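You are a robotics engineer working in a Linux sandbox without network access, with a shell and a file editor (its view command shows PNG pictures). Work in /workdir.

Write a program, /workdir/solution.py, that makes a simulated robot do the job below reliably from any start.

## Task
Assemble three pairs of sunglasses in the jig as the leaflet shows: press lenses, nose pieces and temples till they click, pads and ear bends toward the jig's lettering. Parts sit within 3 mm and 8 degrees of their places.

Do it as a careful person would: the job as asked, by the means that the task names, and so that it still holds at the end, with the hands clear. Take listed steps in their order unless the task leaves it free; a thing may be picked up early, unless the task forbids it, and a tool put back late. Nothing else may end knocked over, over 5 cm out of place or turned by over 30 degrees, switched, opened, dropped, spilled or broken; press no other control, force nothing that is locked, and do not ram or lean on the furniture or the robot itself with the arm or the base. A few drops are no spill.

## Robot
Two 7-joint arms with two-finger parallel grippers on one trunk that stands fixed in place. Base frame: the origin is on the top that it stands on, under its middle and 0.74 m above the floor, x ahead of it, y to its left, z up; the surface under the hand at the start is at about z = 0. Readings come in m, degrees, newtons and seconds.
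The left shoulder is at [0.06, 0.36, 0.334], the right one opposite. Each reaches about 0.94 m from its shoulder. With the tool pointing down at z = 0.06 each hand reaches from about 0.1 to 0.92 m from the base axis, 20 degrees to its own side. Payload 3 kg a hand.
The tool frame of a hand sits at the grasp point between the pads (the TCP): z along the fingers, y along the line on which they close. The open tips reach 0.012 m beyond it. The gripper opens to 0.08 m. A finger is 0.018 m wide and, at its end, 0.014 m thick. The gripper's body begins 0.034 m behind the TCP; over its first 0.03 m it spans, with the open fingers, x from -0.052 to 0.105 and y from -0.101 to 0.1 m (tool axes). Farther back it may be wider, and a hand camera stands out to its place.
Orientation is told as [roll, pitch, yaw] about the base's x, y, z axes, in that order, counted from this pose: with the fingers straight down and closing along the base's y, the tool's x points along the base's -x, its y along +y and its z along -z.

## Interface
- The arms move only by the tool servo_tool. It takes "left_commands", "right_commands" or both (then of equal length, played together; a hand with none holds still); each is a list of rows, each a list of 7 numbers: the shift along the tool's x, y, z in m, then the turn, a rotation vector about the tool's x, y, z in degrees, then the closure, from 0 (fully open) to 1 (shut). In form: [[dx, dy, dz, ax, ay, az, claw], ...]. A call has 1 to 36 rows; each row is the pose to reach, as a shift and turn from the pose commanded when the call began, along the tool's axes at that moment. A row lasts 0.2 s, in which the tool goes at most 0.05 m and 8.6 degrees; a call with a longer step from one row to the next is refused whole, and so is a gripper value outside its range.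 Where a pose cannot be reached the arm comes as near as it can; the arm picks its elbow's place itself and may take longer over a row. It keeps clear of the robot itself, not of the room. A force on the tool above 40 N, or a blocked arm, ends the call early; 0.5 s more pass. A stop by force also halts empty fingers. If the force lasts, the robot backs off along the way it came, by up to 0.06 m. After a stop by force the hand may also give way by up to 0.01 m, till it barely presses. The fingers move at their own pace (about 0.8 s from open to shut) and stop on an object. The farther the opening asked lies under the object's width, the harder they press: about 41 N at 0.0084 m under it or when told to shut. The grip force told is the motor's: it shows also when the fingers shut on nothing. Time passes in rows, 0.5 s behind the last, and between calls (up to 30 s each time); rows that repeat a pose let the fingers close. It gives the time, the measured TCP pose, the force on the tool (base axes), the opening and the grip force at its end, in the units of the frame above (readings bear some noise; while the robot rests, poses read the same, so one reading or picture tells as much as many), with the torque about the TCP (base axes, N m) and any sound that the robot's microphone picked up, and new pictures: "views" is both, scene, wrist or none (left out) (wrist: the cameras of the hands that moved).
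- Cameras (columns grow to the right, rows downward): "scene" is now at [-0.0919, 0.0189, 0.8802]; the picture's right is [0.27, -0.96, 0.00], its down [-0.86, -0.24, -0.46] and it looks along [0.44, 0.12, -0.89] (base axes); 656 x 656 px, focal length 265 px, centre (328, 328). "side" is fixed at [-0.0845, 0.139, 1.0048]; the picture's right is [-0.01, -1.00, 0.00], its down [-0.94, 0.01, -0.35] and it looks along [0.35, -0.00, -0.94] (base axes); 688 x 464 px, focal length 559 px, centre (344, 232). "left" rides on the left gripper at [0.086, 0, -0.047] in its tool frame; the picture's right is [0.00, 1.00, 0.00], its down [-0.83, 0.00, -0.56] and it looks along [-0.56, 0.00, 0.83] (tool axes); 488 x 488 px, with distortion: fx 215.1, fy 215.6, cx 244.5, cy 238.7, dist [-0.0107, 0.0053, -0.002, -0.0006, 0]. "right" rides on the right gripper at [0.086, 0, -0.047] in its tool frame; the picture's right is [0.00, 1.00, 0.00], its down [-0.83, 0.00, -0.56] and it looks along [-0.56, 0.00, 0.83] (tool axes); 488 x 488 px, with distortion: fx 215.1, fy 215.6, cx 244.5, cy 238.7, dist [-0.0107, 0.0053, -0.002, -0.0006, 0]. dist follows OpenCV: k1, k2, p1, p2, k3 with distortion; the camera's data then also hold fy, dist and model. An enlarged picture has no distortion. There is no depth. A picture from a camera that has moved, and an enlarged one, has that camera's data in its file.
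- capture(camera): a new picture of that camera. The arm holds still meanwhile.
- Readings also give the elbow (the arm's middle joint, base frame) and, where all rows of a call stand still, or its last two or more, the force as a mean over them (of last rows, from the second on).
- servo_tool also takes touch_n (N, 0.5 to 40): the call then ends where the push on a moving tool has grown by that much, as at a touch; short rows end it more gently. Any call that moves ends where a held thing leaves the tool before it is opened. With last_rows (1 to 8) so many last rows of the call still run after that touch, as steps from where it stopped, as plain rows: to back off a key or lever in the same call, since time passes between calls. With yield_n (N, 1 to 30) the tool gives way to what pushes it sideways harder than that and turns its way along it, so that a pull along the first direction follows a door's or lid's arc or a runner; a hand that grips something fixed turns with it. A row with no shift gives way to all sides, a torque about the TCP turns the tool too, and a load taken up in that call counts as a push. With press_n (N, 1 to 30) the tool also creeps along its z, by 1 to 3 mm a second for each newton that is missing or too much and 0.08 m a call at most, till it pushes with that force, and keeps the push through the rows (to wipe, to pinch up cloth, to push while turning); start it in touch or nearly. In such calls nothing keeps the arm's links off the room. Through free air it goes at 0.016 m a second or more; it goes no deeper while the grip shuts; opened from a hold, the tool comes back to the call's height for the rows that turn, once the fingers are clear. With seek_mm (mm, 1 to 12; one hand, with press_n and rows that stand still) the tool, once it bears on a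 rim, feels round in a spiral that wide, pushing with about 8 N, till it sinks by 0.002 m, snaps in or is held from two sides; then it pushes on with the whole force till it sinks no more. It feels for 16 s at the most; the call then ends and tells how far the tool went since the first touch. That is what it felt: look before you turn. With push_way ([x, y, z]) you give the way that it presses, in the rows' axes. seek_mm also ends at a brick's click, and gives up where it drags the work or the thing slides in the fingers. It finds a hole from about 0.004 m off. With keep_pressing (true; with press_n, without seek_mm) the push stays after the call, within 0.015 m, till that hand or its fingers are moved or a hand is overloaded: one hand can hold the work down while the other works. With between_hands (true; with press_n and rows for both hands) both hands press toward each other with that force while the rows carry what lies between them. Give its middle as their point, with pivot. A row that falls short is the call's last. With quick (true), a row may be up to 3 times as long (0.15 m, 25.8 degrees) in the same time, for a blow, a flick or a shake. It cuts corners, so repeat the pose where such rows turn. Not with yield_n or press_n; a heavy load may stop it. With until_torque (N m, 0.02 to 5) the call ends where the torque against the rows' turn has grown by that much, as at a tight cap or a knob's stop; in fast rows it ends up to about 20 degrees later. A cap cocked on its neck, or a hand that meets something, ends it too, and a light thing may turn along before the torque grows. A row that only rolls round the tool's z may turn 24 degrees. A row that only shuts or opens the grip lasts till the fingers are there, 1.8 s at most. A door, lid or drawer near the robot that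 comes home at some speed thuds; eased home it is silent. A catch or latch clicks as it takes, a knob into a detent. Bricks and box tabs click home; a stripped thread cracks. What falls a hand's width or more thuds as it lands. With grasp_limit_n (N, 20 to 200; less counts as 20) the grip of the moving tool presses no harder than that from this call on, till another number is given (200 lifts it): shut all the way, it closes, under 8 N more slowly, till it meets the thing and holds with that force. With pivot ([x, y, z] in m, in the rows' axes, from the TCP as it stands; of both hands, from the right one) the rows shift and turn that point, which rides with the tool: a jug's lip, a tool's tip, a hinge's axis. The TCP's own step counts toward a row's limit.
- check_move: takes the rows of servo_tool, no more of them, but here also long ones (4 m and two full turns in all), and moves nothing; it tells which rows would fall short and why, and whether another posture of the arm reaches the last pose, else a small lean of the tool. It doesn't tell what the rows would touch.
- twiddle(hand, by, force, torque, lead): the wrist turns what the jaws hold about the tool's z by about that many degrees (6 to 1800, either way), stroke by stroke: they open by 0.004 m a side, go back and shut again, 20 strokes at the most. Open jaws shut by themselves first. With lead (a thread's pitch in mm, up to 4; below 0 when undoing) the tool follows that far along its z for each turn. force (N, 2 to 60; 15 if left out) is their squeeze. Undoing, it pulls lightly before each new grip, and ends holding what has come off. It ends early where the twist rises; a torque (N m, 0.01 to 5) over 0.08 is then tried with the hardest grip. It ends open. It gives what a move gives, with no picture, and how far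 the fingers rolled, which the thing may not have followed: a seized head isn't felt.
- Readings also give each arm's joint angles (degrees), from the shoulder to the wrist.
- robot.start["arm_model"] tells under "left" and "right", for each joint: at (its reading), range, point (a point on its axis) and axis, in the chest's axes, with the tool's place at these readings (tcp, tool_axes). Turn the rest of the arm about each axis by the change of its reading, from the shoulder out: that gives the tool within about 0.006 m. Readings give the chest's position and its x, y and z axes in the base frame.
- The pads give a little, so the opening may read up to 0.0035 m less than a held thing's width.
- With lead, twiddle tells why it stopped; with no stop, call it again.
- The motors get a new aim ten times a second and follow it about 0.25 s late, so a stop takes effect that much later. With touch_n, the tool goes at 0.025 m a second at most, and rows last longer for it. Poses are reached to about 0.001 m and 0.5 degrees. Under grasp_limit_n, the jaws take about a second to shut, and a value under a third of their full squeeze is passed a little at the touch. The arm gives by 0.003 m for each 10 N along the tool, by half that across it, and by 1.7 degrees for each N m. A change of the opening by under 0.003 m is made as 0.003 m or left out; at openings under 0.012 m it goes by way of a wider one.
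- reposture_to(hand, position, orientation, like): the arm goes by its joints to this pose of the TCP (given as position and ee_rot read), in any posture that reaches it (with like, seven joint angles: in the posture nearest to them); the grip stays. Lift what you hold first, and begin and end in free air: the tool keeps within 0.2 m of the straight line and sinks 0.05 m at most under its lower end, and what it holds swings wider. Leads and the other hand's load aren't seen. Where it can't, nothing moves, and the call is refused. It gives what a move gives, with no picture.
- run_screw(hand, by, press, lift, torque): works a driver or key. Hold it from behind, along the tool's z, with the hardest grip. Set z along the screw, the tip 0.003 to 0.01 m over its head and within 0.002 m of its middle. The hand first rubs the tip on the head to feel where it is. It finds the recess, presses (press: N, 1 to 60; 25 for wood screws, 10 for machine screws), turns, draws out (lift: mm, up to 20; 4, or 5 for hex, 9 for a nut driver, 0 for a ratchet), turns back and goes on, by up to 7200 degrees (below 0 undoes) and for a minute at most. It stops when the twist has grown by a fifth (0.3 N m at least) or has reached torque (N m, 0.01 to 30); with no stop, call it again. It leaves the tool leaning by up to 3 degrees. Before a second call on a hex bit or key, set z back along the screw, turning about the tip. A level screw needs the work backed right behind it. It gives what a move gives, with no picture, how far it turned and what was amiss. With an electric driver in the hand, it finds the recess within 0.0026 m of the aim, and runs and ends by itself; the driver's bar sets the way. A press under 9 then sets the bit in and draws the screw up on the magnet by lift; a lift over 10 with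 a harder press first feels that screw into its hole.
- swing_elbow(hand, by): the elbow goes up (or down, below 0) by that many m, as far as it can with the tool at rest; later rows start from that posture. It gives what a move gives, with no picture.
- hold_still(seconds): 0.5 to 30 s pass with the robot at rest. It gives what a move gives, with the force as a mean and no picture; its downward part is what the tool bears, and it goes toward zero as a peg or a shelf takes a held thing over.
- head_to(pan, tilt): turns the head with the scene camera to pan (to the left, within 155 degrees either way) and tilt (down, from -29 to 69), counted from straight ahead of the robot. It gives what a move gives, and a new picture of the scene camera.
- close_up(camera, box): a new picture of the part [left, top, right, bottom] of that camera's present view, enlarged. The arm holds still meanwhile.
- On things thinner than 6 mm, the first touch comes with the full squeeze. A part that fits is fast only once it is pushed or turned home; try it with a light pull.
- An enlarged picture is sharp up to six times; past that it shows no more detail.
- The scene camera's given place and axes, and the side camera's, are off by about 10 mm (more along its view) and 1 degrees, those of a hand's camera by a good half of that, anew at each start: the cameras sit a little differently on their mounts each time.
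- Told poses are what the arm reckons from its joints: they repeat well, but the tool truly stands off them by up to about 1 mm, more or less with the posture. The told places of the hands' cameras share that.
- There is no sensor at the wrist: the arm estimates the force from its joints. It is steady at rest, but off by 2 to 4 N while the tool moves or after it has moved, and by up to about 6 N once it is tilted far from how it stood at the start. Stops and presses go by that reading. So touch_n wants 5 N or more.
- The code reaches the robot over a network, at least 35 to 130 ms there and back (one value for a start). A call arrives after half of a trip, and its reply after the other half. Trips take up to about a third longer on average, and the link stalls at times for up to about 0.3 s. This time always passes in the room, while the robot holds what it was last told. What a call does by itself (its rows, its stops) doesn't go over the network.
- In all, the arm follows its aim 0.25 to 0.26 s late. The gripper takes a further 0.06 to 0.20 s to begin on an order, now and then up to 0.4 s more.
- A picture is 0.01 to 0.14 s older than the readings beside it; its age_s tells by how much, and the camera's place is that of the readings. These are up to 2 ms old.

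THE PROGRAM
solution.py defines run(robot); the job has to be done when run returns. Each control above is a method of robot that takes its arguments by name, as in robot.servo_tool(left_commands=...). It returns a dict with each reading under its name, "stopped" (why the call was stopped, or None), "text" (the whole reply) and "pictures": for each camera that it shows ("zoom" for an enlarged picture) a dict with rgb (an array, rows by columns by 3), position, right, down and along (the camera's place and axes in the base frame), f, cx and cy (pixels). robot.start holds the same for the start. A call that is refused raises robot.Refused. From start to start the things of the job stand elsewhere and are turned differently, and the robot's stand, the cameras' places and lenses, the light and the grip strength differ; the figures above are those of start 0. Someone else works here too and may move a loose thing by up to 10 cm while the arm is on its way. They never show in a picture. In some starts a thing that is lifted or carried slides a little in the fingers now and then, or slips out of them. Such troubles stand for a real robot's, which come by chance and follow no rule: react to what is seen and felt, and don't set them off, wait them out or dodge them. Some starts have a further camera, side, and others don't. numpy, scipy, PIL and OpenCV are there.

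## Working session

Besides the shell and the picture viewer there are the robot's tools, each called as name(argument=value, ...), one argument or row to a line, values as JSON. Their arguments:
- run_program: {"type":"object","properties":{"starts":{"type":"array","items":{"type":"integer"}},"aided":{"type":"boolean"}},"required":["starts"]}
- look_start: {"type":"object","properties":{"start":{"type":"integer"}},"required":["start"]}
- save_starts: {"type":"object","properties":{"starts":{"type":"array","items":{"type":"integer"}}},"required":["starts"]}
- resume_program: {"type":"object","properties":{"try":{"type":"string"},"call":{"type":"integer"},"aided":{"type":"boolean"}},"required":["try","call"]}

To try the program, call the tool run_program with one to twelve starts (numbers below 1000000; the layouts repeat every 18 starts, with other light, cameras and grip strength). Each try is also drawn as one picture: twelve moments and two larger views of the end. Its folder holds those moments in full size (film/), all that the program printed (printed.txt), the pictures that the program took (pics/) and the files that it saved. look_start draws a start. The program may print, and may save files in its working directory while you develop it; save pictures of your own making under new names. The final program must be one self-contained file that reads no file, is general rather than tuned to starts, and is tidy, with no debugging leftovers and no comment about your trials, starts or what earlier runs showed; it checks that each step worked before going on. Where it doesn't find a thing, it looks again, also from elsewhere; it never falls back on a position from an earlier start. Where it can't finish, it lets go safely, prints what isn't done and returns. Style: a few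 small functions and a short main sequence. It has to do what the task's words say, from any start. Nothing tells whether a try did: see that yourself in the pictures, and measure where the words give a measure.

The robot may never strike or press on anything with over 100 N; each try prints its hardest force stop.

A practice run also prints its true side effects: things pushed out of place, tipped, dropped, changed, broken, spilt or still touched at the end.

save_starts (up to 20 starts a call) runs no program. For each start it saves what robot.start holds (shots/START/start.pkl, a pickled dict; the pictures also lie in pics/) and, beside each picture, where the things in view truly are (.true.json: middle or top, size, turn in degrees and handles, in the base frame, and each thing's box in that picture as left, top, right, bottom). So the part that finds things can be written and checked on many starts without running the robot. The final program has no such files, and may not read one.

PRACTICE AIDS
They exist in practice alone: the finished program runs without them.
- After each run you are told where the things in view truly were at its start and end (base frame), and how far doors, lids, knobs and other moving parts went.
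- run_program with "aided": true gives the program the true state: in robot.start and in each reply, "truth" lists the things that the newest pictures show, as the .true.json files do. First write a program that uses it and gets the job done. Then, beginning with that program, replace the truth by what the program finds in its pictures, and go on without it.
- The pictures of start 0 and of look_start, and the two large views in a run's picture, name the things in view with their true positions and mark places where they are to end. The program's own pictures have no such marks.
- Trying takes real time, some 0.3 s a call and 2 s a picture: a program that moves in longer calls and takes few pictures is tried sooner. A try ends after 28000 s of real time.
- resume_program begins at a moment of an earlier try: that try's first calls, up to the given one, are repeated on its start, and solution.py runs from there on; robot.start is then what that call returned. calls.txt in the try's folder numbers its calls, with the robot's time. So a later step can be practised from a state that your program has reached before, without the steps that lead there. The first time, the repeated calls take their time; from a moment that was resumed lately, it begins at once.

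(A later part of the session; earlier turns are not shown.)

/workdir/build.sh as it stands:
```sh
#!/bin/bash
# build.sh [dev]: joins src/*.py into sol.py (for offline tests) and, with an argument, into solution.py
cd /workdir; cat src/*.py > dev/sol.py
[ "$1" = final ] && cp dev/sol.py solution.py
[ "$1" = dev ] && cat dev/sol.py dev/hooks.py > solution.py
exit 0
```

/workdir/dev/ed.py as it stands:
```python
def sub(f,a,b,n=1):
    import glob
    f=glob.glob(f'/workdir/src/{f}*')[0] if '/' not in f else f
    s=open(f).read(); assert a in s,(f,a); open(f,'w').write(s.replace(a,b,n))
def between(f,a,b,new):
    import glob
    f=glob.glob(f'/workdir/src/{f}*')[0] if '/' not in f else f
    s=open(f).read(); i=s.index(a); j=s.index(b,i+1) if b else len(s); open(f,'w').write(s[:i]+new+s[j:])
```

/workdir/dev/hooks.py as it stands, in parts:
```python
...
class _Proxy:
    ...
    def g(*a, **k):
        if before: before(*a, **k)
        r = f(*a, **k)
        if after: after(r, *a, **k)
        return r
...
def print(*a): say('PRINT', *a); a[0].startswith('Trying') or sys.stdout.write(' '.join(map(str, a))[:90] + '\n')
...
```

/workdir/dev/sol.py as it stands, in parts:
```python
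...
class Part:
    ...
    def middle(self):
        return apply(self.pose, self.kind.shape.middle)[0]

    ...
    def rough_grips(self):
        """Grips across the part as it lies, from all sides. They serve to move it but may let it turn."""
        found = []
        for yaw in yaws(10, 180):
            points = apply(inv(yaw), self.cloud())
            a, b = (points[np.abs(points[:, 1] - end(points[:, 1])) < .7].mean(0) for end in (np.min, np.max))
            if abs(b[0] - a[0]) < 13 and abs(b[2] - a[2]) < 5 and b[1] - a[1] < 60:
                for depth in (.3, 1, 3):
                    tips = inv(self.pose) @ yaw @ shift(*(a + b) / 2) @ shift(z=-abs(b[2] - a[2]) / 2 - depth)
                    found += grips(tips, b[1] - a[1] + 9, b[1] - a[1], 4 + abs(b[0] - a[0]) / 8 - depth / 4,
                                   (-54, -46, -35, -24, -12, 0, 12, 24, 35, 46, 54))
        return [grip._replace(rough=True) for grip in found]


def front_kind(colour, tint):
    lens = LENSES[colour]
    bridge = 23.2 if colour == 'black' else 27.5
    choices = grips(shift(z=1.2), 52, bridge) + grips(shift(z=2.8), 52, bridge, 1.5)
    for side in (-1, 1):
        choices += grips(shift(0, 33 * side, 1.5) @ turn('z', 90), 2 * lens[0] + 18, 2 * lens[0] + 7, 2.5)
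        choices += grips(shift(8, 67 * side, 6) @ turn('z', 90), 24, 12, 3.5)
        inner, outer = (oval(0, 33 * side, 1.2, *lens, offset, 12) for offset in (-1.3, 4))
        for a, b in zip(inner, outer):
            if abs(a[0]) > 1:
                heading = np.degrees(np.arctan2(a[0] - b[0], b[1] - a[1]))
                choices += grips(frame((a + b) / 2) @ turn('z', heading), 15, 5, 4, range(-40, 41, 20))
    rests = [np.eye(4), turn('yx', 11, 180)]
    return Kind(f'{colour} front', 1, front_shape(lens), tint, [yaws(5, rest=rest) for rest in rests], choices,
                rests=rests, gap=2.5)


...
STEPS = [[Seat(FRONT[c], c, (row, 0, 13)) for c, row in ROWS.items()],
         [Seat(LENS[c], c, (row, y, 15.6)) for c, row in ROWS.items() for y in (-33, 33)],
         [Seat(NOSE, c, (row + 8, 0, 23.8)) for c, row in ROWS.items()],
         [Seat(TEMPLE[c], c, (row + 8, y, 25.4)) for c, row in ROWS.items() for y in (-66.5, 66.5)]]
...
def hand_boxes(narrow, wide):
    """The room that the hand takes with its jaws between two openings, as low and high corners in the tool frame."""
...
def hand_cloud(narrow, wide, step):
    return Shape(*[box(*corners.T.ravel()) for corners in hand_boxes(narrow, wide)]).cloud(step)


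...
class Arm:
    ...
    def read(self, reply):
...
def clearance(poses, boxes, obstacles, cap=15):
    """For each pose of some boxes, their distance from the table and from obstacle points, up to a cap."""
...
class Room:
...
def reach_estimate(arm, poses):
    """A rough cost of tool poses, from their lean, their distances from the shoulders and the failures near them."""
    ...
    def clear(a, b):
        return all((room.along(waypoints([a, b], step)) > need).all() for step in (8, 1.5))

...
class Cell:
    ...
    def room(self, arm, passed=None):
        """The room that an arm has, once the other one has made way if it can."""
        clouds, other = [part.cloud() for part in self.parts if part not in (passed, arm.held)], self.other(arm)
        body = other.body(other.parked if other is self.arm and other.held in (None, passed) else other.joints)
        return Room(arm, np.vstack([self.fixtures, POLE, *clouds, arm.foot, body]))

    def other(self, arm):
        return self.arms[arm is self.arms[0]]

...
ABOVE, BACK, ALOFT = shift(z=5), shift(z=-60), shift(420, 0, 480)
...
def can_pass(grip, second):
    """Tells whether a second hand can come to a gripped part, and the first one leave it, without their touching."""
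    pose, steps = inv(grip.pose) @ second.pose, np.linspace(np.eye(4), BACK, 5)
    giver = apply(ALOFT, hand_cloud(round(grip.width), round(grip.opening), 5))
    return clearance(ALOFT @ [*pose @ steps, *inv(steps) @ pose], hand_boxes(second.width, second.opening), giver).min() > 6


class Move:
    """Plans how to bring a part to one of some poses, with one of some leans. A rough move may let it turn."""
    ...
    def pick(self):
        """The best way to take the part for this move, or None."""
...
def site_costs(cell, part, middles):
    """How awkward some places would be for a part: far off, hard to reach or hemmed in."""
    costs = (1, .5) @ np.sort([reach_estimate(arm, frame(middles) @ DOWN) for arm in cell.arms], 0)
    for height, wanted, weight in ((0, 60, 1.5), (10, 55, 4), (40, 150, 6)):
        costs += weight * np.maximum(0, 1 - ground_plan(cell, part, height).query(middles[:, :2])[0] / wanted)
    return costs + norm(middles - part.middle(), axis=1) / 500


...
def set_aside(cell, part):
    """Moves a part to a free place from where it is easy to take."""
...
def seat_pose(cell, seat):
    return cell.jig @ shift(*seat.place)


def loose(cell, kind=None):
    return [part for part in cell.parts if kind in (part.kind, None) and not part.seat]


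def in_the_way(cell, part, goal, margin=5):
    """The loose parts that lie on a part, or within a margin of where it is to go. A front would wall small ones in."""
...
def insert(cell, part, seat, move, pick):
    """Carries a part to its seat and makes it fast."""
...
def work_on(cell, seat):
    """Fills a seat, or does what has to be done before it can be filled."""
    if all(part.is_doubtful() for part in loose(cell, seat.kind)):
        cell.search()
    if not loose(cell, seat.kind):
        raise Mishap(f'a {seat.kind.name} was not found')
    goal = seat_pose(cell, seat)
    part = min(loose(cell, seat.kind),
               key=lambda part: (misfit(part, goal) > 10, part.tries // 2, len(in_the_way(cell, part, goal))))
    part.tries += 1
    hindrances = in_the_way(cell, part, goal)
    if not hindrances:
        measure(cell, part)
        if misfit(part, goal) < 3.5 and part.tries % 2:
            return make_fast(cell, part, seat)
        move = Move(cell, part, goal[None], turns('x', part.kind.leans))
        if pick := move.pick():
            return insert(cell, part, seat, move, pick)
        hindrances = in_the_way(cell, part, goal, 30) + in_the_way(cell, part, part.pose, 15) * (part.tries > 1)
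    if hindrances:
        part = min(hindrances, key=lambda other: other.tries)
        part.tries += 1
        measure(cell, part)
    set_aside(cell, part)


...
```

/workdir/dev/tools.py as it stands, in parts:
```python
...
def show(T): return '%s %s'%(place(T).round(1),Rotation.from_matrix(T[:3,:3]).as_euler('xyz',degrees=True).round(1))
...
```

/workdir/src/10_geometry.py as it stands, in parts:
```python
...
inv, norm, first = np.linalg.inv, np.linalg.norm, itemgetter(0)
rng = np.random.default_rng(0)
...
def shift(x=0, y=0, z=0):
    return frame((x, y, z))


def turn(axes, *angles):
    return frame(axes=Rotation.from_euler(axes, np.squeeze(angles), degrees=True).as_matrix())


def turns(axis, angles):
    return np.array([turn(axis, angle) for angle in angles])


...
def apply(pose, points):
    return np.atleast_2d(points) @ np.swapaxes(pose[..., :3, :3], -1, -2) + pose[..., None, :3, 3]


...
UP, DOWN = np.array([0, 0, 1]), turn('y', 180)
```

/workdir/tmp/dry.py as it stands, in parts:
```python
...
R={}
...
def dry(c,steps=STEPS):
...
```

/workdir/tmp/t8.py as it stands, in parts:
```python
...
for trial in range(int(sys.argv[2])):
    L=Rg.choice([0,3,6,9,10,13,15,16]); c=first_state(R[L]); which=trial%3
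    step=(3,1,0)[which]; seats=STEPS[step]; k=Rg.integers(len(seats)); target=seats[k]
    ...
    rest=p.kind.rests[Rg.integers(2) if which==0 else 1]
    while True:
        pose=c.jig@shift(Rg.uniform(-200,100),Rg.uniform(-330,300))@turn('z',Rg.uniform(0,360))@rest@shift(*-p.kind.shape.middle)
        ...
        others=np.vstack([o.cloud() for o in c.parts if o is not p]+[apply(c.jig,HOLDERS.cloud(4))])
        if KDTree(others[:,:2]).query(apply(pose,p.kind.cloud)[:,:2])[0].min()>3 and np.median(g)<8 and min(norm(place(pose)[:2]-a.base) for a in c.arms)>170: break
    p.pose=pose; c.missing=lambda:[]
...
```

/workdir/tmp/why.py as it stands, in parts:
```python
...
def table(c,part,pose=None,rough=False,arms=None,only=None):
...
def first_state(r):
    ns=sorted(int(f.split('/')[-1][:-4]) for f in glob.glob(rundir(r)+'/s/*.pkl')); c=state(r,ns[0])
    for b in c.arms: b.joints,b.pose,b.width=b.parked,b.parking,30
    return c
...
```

```bash
cd /workdir && pkill -f t8.py; python - <<'EOF'
import sys; sys.path.insert(0,'dev')
from ed import *
sub('40',"""    rests = [np.eye(4), turn('yx', 11, 180)]
""","""    choices += [grip._replace(pose=shift(z=6.4) @ turn('x', 180) @ grip.pose) for grip in choices if grip.width > 20]
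    rests = [np.eye(4), turn('yx', 11, 180)]
""")
sub('40',"""            a, b = (points[np.abs(points[:, 1] - end(points[:, 1])) < .7].mean(0) for end in (np.min, np.max))
            if abs(b[0] - a[0]) < 13 and abs(b[2] - a[2]) < 5 and b[1] - a[1] < 60:""",
"""            sides = [points[np.abs(points[:, 1] - end(points[:, 1])) < .7] for end in (np.min, np.max)]
            a, b = (side.mean(0) for side in sides)
            if (np.abs(b - a) < (13, 60, 5)).all() and np.ptp(np.vstack(sides)[:, 0]) < 45:""")
sub('80',"hindrances = in_the_way(cell, part, goal, 30) + in_the_way(cell, part, part.pose, 15) * (part.tries > 1)",
"hindrances = (in_the_way(cell, part, part.pose, 15), in_the_way(cell, part, goal, 30), [])[part.tries % 3]")
sub('/workdir/tmp/t8.py',"which=trial%3","which=int(sys.argv[3])")
EOF
./build.sh; export OMP_NUM_THREADS=1; (timeout 400 python tmp/t8.py 1 8 2 > tmp/ap1.txt 2>&1 &); timeout 400 python tmp/t8.py 2 10 0 > tmp/ap2.txt 2>&1; sleep 10; cat tmp/ap1.txt tmp/ap2.txt | cut -c1-230
```

```text
15 cream temple (-64, 66.5, 25.4) [  71.9 -333.4    8. ] [  90.    0. -144.] 
      16s | cream_temple L5.2 aside:cream temple->[ 200 -100] | cream_temple L4.0 RELAY (10s) 
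6 black temple (80, -66.5, 25.4) [ -80.8 -271.4    8.3] [-90.   0.  99.] 
      6s | black_temple R5.2 
3 red temple (8, 66.5, 25.4) [-114.7 -162.7    7.5] [ 90.    0.  -41.6] 
      13s | red_temple NUDGE | red_temple NUDGE | red_temple L5.0 RELAY 
10 red temple (8, 66.5, 25.4) [-236.7 -299.2    8. ] [ -90.     0.  -107.3] 
      7s | red_temple R4.2 RELAY 
10 red temple (8, -66.5, 25.4) [-195.2 -181.8    8. ] [90.   0.  65.2] 
      5s | red_temple L4.2 
16 black temple (80, -66.5, 25.4) [-179.1   20.5    2.1] [-90.    0.  175.9] 
      8s | black_temple L5.0 
10 red temple (8, 66.5, 25.4) [-204.2 -208.5    2.8] [-90.    0.  -26.2] 
      5s | red_temple L4.0 RELAY 
10 cream temple (-64, 66.5, 25.4) [-178.4 -208.     2.8] [-90.    0.    3.5] 
      5s | cream_temple L5.0 RELAY 
10 black temple (80, -66.5, 25.4) [-173.7  355.2    2.8] [-90.    0.  160.5] 
      5s | black_temple L5.2 
0 cream temple (-64, 66.5, 25.4) [-243.5 -118.2    1.8] [ 90.   -0.  131.8] 
      5s | cream_temple R4.2 
```

```bash
cd /workdir && pkill -f t8.py; sed -i 's/while True:/for _ in range(300):/; s/np.median(g)<8/np.median(g)<(8,8,14)[which]/' tmp/t8.py; export OMP_NUM_THREADS=1; timeout 200 python tmp/t8.py 1 8 2 | cut -c1-230
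```

```text
9 red front (0, 0, 13) [26.6  8.  24.9] [180.  -11.  118.7] 
      10s | red_front L0.2 RELAY (10s) 
9 black front (72, 0, 13) [ -81.  -327.5   17.9] [180.  -11.   94.5] 
      10s | black_front R3.5 RELAY (10s) 
10 red front (0, 0, 13) [-166.8 -203.1   17.9] [180.  -11.  102.2] 
      10s | red_front L2.5 RELAY (10s) 
3 cream front (-72, 0, 13) [-135.  -246.4   11.3] [ 180.   -11.  -177.8] 
      12s | cream_front R0.0 aside:red front->[160 -60] | cream_front R0.0 RELAY (10s) 
```

```bash
cd /workdir && export OMP_NUM_THREADS=1; timeout 130 python -X faulthandler -c "
import faulthandler,sys; faulthandler.dump_traceback_later(100,exit=True); sys.argv=['x','1','8','2']; exec(open('tmp/t8.py').read())" 2>&1 | cut -c1-200
```

```text
9 red front (0, 0, 13) [26.6  8.  24.9] [180.  -11.  118.7] 
      10s | red_front L0.2 RELAY (10s) 
9 black front (72, 0, 13) [ -81.  -327.5   17.9] [180.  -11.   94.5] 
      10s | black_front R3.5 RELAY (10s) 
10 red front (0, 0, 13) [-166.8 -203.1   17.9] [180.  -11.  102.2] 
      10s | red_front L2.5 RELAY (10s) 
3 cream front (-72, 0, 13) [-135.  -246.4   11.3] [ 180.   -11.  -177.8] 
      12s | cream_front R0.0 aside:red front->[160 -60] | cream_front R0.0 RELAY (10s) 
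Timeout (0:01:40)!
Thread 0x00007f45f4ca6780 (most recent call first):
  File "/workdir/dev/sol.py", line 55 in apply
  File "/workdir/dev/sol.py", line 921 in clearance
  File "/workdir/dev/sol.py", line 1294 in can_pass
  File "/workdir/dev/sol.py", line 1333 in <genexpr>
  File "/workdir/dev/sol.py", line 1333 in onward
  File "/workdir/dev/sol.py", line 1344 in price
  File "/workdir/dev/sol.py", line 997 in cheapest
  File "/workdir/dev/sol.py", line 1352 in pick
  File "/workdir/dev/sol.py", line 1724 in work_on
  File "/workdir/tmp/dry.py", line 45 in work_on
  File "/workdir/dev/sol.py", line 1781 in do_step
  File "/workdir/tmp/dry.py", line 56 in dry
  File "<string>", line 19 in <module>
  File "<string>", line 2 in <module>
```

```bash
cd /workdir && python - <<'EOF'
import sys; sys.path.insert(0,'dev')
from ed import *
between('80','def can_pass','class Move','''def can_pass(grip, second):
    """Tells whether a second hand can come to a gripped part, and the first one leave it, without their touching."""
    pose, steps = inv(grip.pose) @ second.pose, np.linspace(np.eye(4), BACK, 5)
    return all(clearance(ALOFT @ poses, hand_boxes(second.width, second.opening),
                         apply(ALOFT, hand_cloud(round(grip.width), round(grip.opening), step)), 7).min() > 6
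               for poses, step in ((pose[None], 15), (pose @ steps, 5), (inv(steps) @ pose, 5)))


''')
EOF
./build.sh; export OMP_NUM_THREADS=1; timeout 300 python tmp/t8.py 1 10 2 | cut -c1-230
```

```text
9 red front (0, 0, 13) [26.6  8.  24.9] [180.  -11.  118.7] 
      10s | red_front L0.2 RELAY (10s) 
9 black front (72, 0, 13) [ -81.  -327.5   17.9] [180.  -11.   94.5] 
      10s | black_front R3.5 RELAY (10s) 
10 red front (0, 0, 13) [-166.8 -203.1   17.9] [180.  -11.  102.2] 
      10s | red_front L2.5 RELAY (10s) 
3 cream front (-72, 0, 13) [-135.  -246.4   11.3] [ 180.   -11.  -177.8] 
      12s | cream_front R0.0 aside:red front->[160 -60] | cream_front R0.0 RELAY (10s) 
6 black front (72, 0, 13) [-196.1  -18.8   11. ] [180.  -11.  -10.2] 
      144s | black_front L1.5 aside:nose piece->[150  30] (14s) | black_front L0.2 aside:black front->[ 350 -210] (12s) | black_front L0.2 aside:black front->[ 350 -210] (10s) | black_front L0.2 aside:black front->[ 350 -210] (10s
15 cream front (-72, 0, 13) [  71.9 -320.5   16. ] [180.  -11.  109.3] 
      11s | cream_front R0.0 aside:black front->[200 -60] | cream_front R0.2 RELAY (9s) 
9 black front (72, 0, 13) [-153.1  268.8   17.9] [180.  -11.   55.6] 
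      10s | black_front R0.2 RELAY (10s) 
13 red front (0, 0, 13) [-160.3 -302.1   16.3] [180.  -11.   62.9] 
      10s | red_front L0.2 RELAY (10s) 
13 cream front (-72, 0, 13) [-165.6 -103.7   12.1] [180.  -11.   33.7] 
      15s | cream_front R0.0 aside:red front->[160 -40] | cream_front R0.2 aside:nose piece->[ 520 -120] | cream_front L0.0 RELAY (10s) 
16 red front (0, 0, 13) [-185.1 -197.7   11.7] [180.  -11.   49.6] 
      12s | red_front L2.5 aside:black front->[160  30] | red_front L0.2 RELAY (10s) 
```

```bash
cd /workdir && cat > tmp/t9.py <<'EOF'
import sys; sys.path.insert(0,'/workdir/dev'); sys.path.insert(0,'/workdir/tmp')
from dry import *
c=first_state(R[6]); seats=STEPS[0]
for s in seats[:2]: p=loose(c,s.kind)[0]; p.pose,p.seat=seat_pose(c,s),s
p=loose(c,seats[2].kind)[0]; p.pose=shift(250,-100,11.5)@p.kind.rests[1]
m=Move(c,p,seat_pose(c,seats[2])[None],turns('x',[0]))
firsts=[g for g in p.kind.grips if g.pose[2,2]>0]
for a in c.arms:
    S=m.seconds(a); print(a.name,len(S))
    for cost,w in S[:14]: print('  %.1f'%cost,show(w.grip.pose@DOWN),w.grip.width,sum(can_pass(g,w.grip) for g in firsts))
EOF
python tmp/t9.py | cut -c1-200
```

```text
left 103
  6.7 [-0.   0.  13.2] [ 0. -0.  0.] 23.2 32
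  7.4 [ 0.5  0.  14. ] [ 0. 10.  0.] 23.2 32
  8.0 [ 1.   0.  14.4] [ 0. 20.  0.] 23.2 32
  8.1 [-0.5 -0.  14. ] [  0.  10. 180.] 23.2 32
  8.2 [-0.5  0.  14. ] [  0. -10.   0.] 23.2 32
  8.2 [-0.   0.  14.8] [ 0. -0.  0.] 23.2 32
  8.9 [ 0.5  0.  15.6] [ 0. 10.  0.] 23.2 32
  8.9 [ 1.5  0.  14.3] [ 0. 30.  0.] 23.2 32
  9.1 [-1.  -0.  14.4] [  0.  20. 180.] 23.2 32
  9.5 [ 1.  0. 16.] [ 0. 20.  0.] 23.2 34
  9.6 [-0.5  0.  15.6] [  0. -10.   0.] 23.2 32
  9.6 [-0.5 -0.  15.6] [  0.  10. 180.] 23.2 32
  9.8 [-1.   0.  14.4] [  0. -20.   0.] 23.2 32
  10.0 [-1.5 -0.  14.3] [  0.  30. 180.] 23.2 32
right 104
  6.5 [-0.   0.  13.2] [ 0. -0.  0.] 23.2 32
  7.3 [ 0.5  0.  14. ] [ 0. 10.  0.] 23.2 32
  7.4 [-0.5  0.  14. ] [  0. -10.   0.] 23.2 32
  7.5 [-0.5 -0.  14. ] [  0.  10. 180.] 23.2 32
  8.0 [ 1.   0.  14.4] [ 0. 20.  0.] 23.2 32
  8.0 [-0.   0.  14.8] [ 0. -0.  0.] 23.2 32
  8.3 [-1.  -0.  14.4] [  0.  20. 180.] 23.2 32
  8.3 [-1.   0.  14.4] [  0. -20.   0.] 23.2 32
  8.8 [ 0.5  0.  15.6] [ 0. 10.  0.] 23.2 32
  8.9 [-0.5  0.  15.6] [  0. -10.   0.] 23.2 32
  9.0 [-0.5 -0.  15.6] [  0.  10. 180.] 23.2 32
  9.0 [ 1.5  0.  14.3] [ 0. 30.  0.] 23.2 32
  9.1 [-1.5 -0.  14.3] [  0.  30. 180.] 23.2 32
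  9.5 [ 1.  0. 16.] [ 0. 20.  0.] 23.2 34
```

```bash
cd /workdir && cat >> tmp/t9.py <<'EOF'
print('---')
p.pose=c.jig@shift(-196.1,-18.8,11)@turn('xyz',180,-11,-10.2)
for i in range(2):
    m=Move(c,p,seat_pose(c,seats[2])[None],turns('x',[0])); k=m.pick(); print('direct',k and (k.stop.arm.name,k.grip.cost),[len(m.seconds(a)) for a in c.arms], [o.kind.name for o in in_the_way(c,p,seat_pose(c,seats[2]))])
    table(c,p)
    out.clear(); set_aside(c,p); print(out,show(p.pose))
EOF
python tmp/t9.py | cut -c1-200 | sed -n '/---/,$p'
```

```text
---
direct None [103, 104] []Traceback (most recent call last):
  File "/workdir/tmp/t9.py", line 15, in <module>
    table(c,p)
    ^^^^^
NameError: name 'table' is not defined. Did you mean: 'take'?
```

```bash
cd /workdir && sed -i 's/^from dry import \*/from dry import *\nfrom why import table,why/' tmp/t9.py && cat >> tmp/t9.py <<'EOF'
for a in c.arms:
    S=m.seconds(c.other(a)); room=c.room(a,p)
    for g in p.kind.grips:
        T=p.pose@g.pose
        if reach_estimate(a,T)<np.inf and g.width>30:
            print(a.name,show(g.pose@DOWN),why(room,T,hand_boxes(g.width,g.opening),(p.kind.box,inv(g.pose)),a.joints),any(can_pass(g,w.grip) for _,w in S[:10]))
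EOF
python tmp/t9.py | cut -c1-200 | sed -n '/---/,$p' | head -50
```

```text
---
direct None [103, 104] []
left {'snug': 46, 'line': 2, 'post': 10, 'OK': 12, 'noIK': 2}
   best snug ('snug-1.0', 11, 2.5)
    [('post r15/j26/q121', 31, 0.5), ('post r-47/j12/q-37 r5/j24/q-49 r-47/j11/q-37 r4/j24/q-49 r-47/j11/q-37 r29/j33/q131 r-47/j12/q-37', 21, 0.2), ('post r7/j25/q-49 r7/j24/q-49 r6/j24/q-49 r-48/j12
    [('OK3.1', 1, 0.2), ('OK3.1', 1, 0.2), ('OK2.4', 9, 0.5), ('OK2.4', 9, 0.5), ('OK3.1', 19, 0.8), ('OK3.0', 19, 0.8)]
right {'snug': 46, 'line': 2, 'post': 8, 'OK': 16}
   best snug ('snug-1.0', 11, 2.5)
    [('post r-50/j6/q-5 r-33/j7/q13 r-51/j7/q-23 r-44/j7/q-43 r-47/j6/q0', 31, 0.5), ('post r-52/j6/q-27 r-52/j6/q-27 r-52/j6/q-27 r-47/j6/q-33', 21, 0.2), ('post r-37/j5/q-5 r-13/j6/q13 r-52/j6/q-22 
    [('OK1.7', 11, 0.0), ('OK2.0', 1, 0.2), ('OK1.1', 1, 0.2), ('OK0.7', 9, 0.5), ('OK0.7', 9, 0.5), ('OK0.9', 19, 0.8)]
['R0.2', 'aside:black front->[150 -10]'] [148.6 -10.2  12.8] [180.  -11.    0.2]
direct None [103, 104] []
left {'snug': 60, 'post': 6, 'OK': 4, 'line': 2}
   best snug ('snug0.0', 41, 3.5)
    [('post r-4/j12/q-9 r-4/j15/q10 r-4/j9/q-24 r-54/j14/q-28 r-4/j14/q-2 r-38/j6/q-39 r-44/j5/q-4 r-37/j5/q-35 r-44/j5/q-1 r-37/j5/q-33', 11, 0.0), ('post r-42/j8/q5 r-34/j8/q19 r-50/j14/q-12 r-45/j1
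    [('OK4.6', 1, 0.2), ('OK0.8', 29, 1.0), ('OK4.6', 1, 1.8), ('OK0.8', 29, 2.5)]
right {'snug': 60, 'post': 2, 'OK': 8, 'line': 2}
   best snug ('snug0.0', 41, 3.5)
    [('post r-4/j15/q-9 r-4/j17/q11 r-4/j10/q-26 r-4/j22/q-27 r-4/j16/q-2 r-35/j7/q-38 r-42/j6/q-6 r-42/j6/q-36 r-41/j6/q-4 r-45/j6/q-34', 11, 0.0), ('post r-4/j15/q-9 r-4/j17/q11 r-4/j10/q-25 r-4/j22
    [('OK0.5', 1, 0.2), ('OK0.7', 9, 0.5), ('OK0.7', 19, 0.8), ('OK1.0', 29, 1.0), ('OK0.5', 1, 1.8), ('OK0.7', 9, 2.0)]
['R0.2', 'aside:black front->[150 -10]'] [148.6 -10.2  12.8] [180.  -11.    0.2]
left [-0.  34.9 -8.3] [180. -40.  90.] snug0.0 True
left [-0.  34.5 -8.2] [180. -30.  90.] snug-1.6 True
left [-0.  34.  -8.3] [180.  20. -90.] snug-4.9 True
left [-0.  34.  -8.3] [180. -20.  90.] snug-4.9 True
left [-0.  33.5 -7.9] [180.  10. -90.] snug-10.6 True
left [-0.  33.5 -7.9] [-180.  -10.   90.] snug-10.6 True
left [-0.  33.  -7.1] [180.   0. -90.] snug-14.1 True
left [ 0.  33.  -7.1] [180.   0.  90.] snug-14.1 True
left [ 0.  32.5 -7.9] [180. -10. -90.] snug-15.8 True
left [ 0.  32.5 -7.9] [-180.   10.   90.] snug-15.8 True
left [ 0.  32.  -8.3] [180. -20. -90.] snug-18.9 True
left [ 0.  32.  -8.3] [180.  20.  90.] snug-18.9 True
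left [ 0.  31.5 -8.2] [180. -30. -90.] snug-20.1 True
left [ 0.  31.1 -8.3] [180. -40. -90.] snug-20.5 False
left [ -0.  -31.1  -8.3] [180. -40.  90.] snug-17.3 False
left [ -0.  -31.5  -8.2] [180. -30.  90.] snug-20.1 True
left [ -0.  -32.   -8.3] [180.  20. -90.] snug-21.9 True
left [ -0.  -32.   -8.3] [180. -20.  90.] snug-21.9 True
left [ -0.  -32.5  -7.9] [180.  10. -90.] snug-22.1 True
left [ -0.  -32.5  -7.9] [-180.  -10.   90.] snug-22.1 True
left [ -0.  -33.   -7.1] [180.   0. -90.] snug-21.2 True
left [  0.  -33.   -7.1] [180.   0.  90.] snug-21.2 True
left [  0.  -33.5  -7.9] [180. -10. -90.] snug-14.4 True
left [  0.  -33.5  -7.9] [-180.   10.   90.] snug-14.4 True
left [  0.  -34.   -8.3] [180. -20. -90.] snug-11.5 True
left [  0.  -34.   -8.3] [180.  20.  90.] snug-11.5 True
left [  0.  -34.5  -8.2] [180. -30. -90.] snug-8.0 True
left [  0.  -34.9  -8.3] [180. -40. -90.] snug-5.2 True
right [-0.  34.9 -8.3] [180. -40.  90.] snug0.0 True
```

```bash
cd /workdir && python - <<'EOF'
import sys; sys.path.insert(0,'dev')
from ed import *
sub('80',"""    return costs + norm(middles - part.middle(), axis=1) / 500""","""    distances = norm(middles - part.middle(), axis=1)
    return costs + distances / 500 + 3 * (distances < 80) + rng.random(len(costs)) * max(0, part.tries - 1)""")
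sub('80','''far off, hard to reach or hemmed in."""''','''far off, hard to reach, hemmed in or no change. Chance varies retries."""''')
EOF
cat > tmp/modes.txt <<'EOF'
36 flip
38 flip
42 flip
37 dropT
39 dropT
40 tossL
44 tossF
45 tossF
EOF
./build.sh dev; python -c "import solution"
```

```text
(no output)
```

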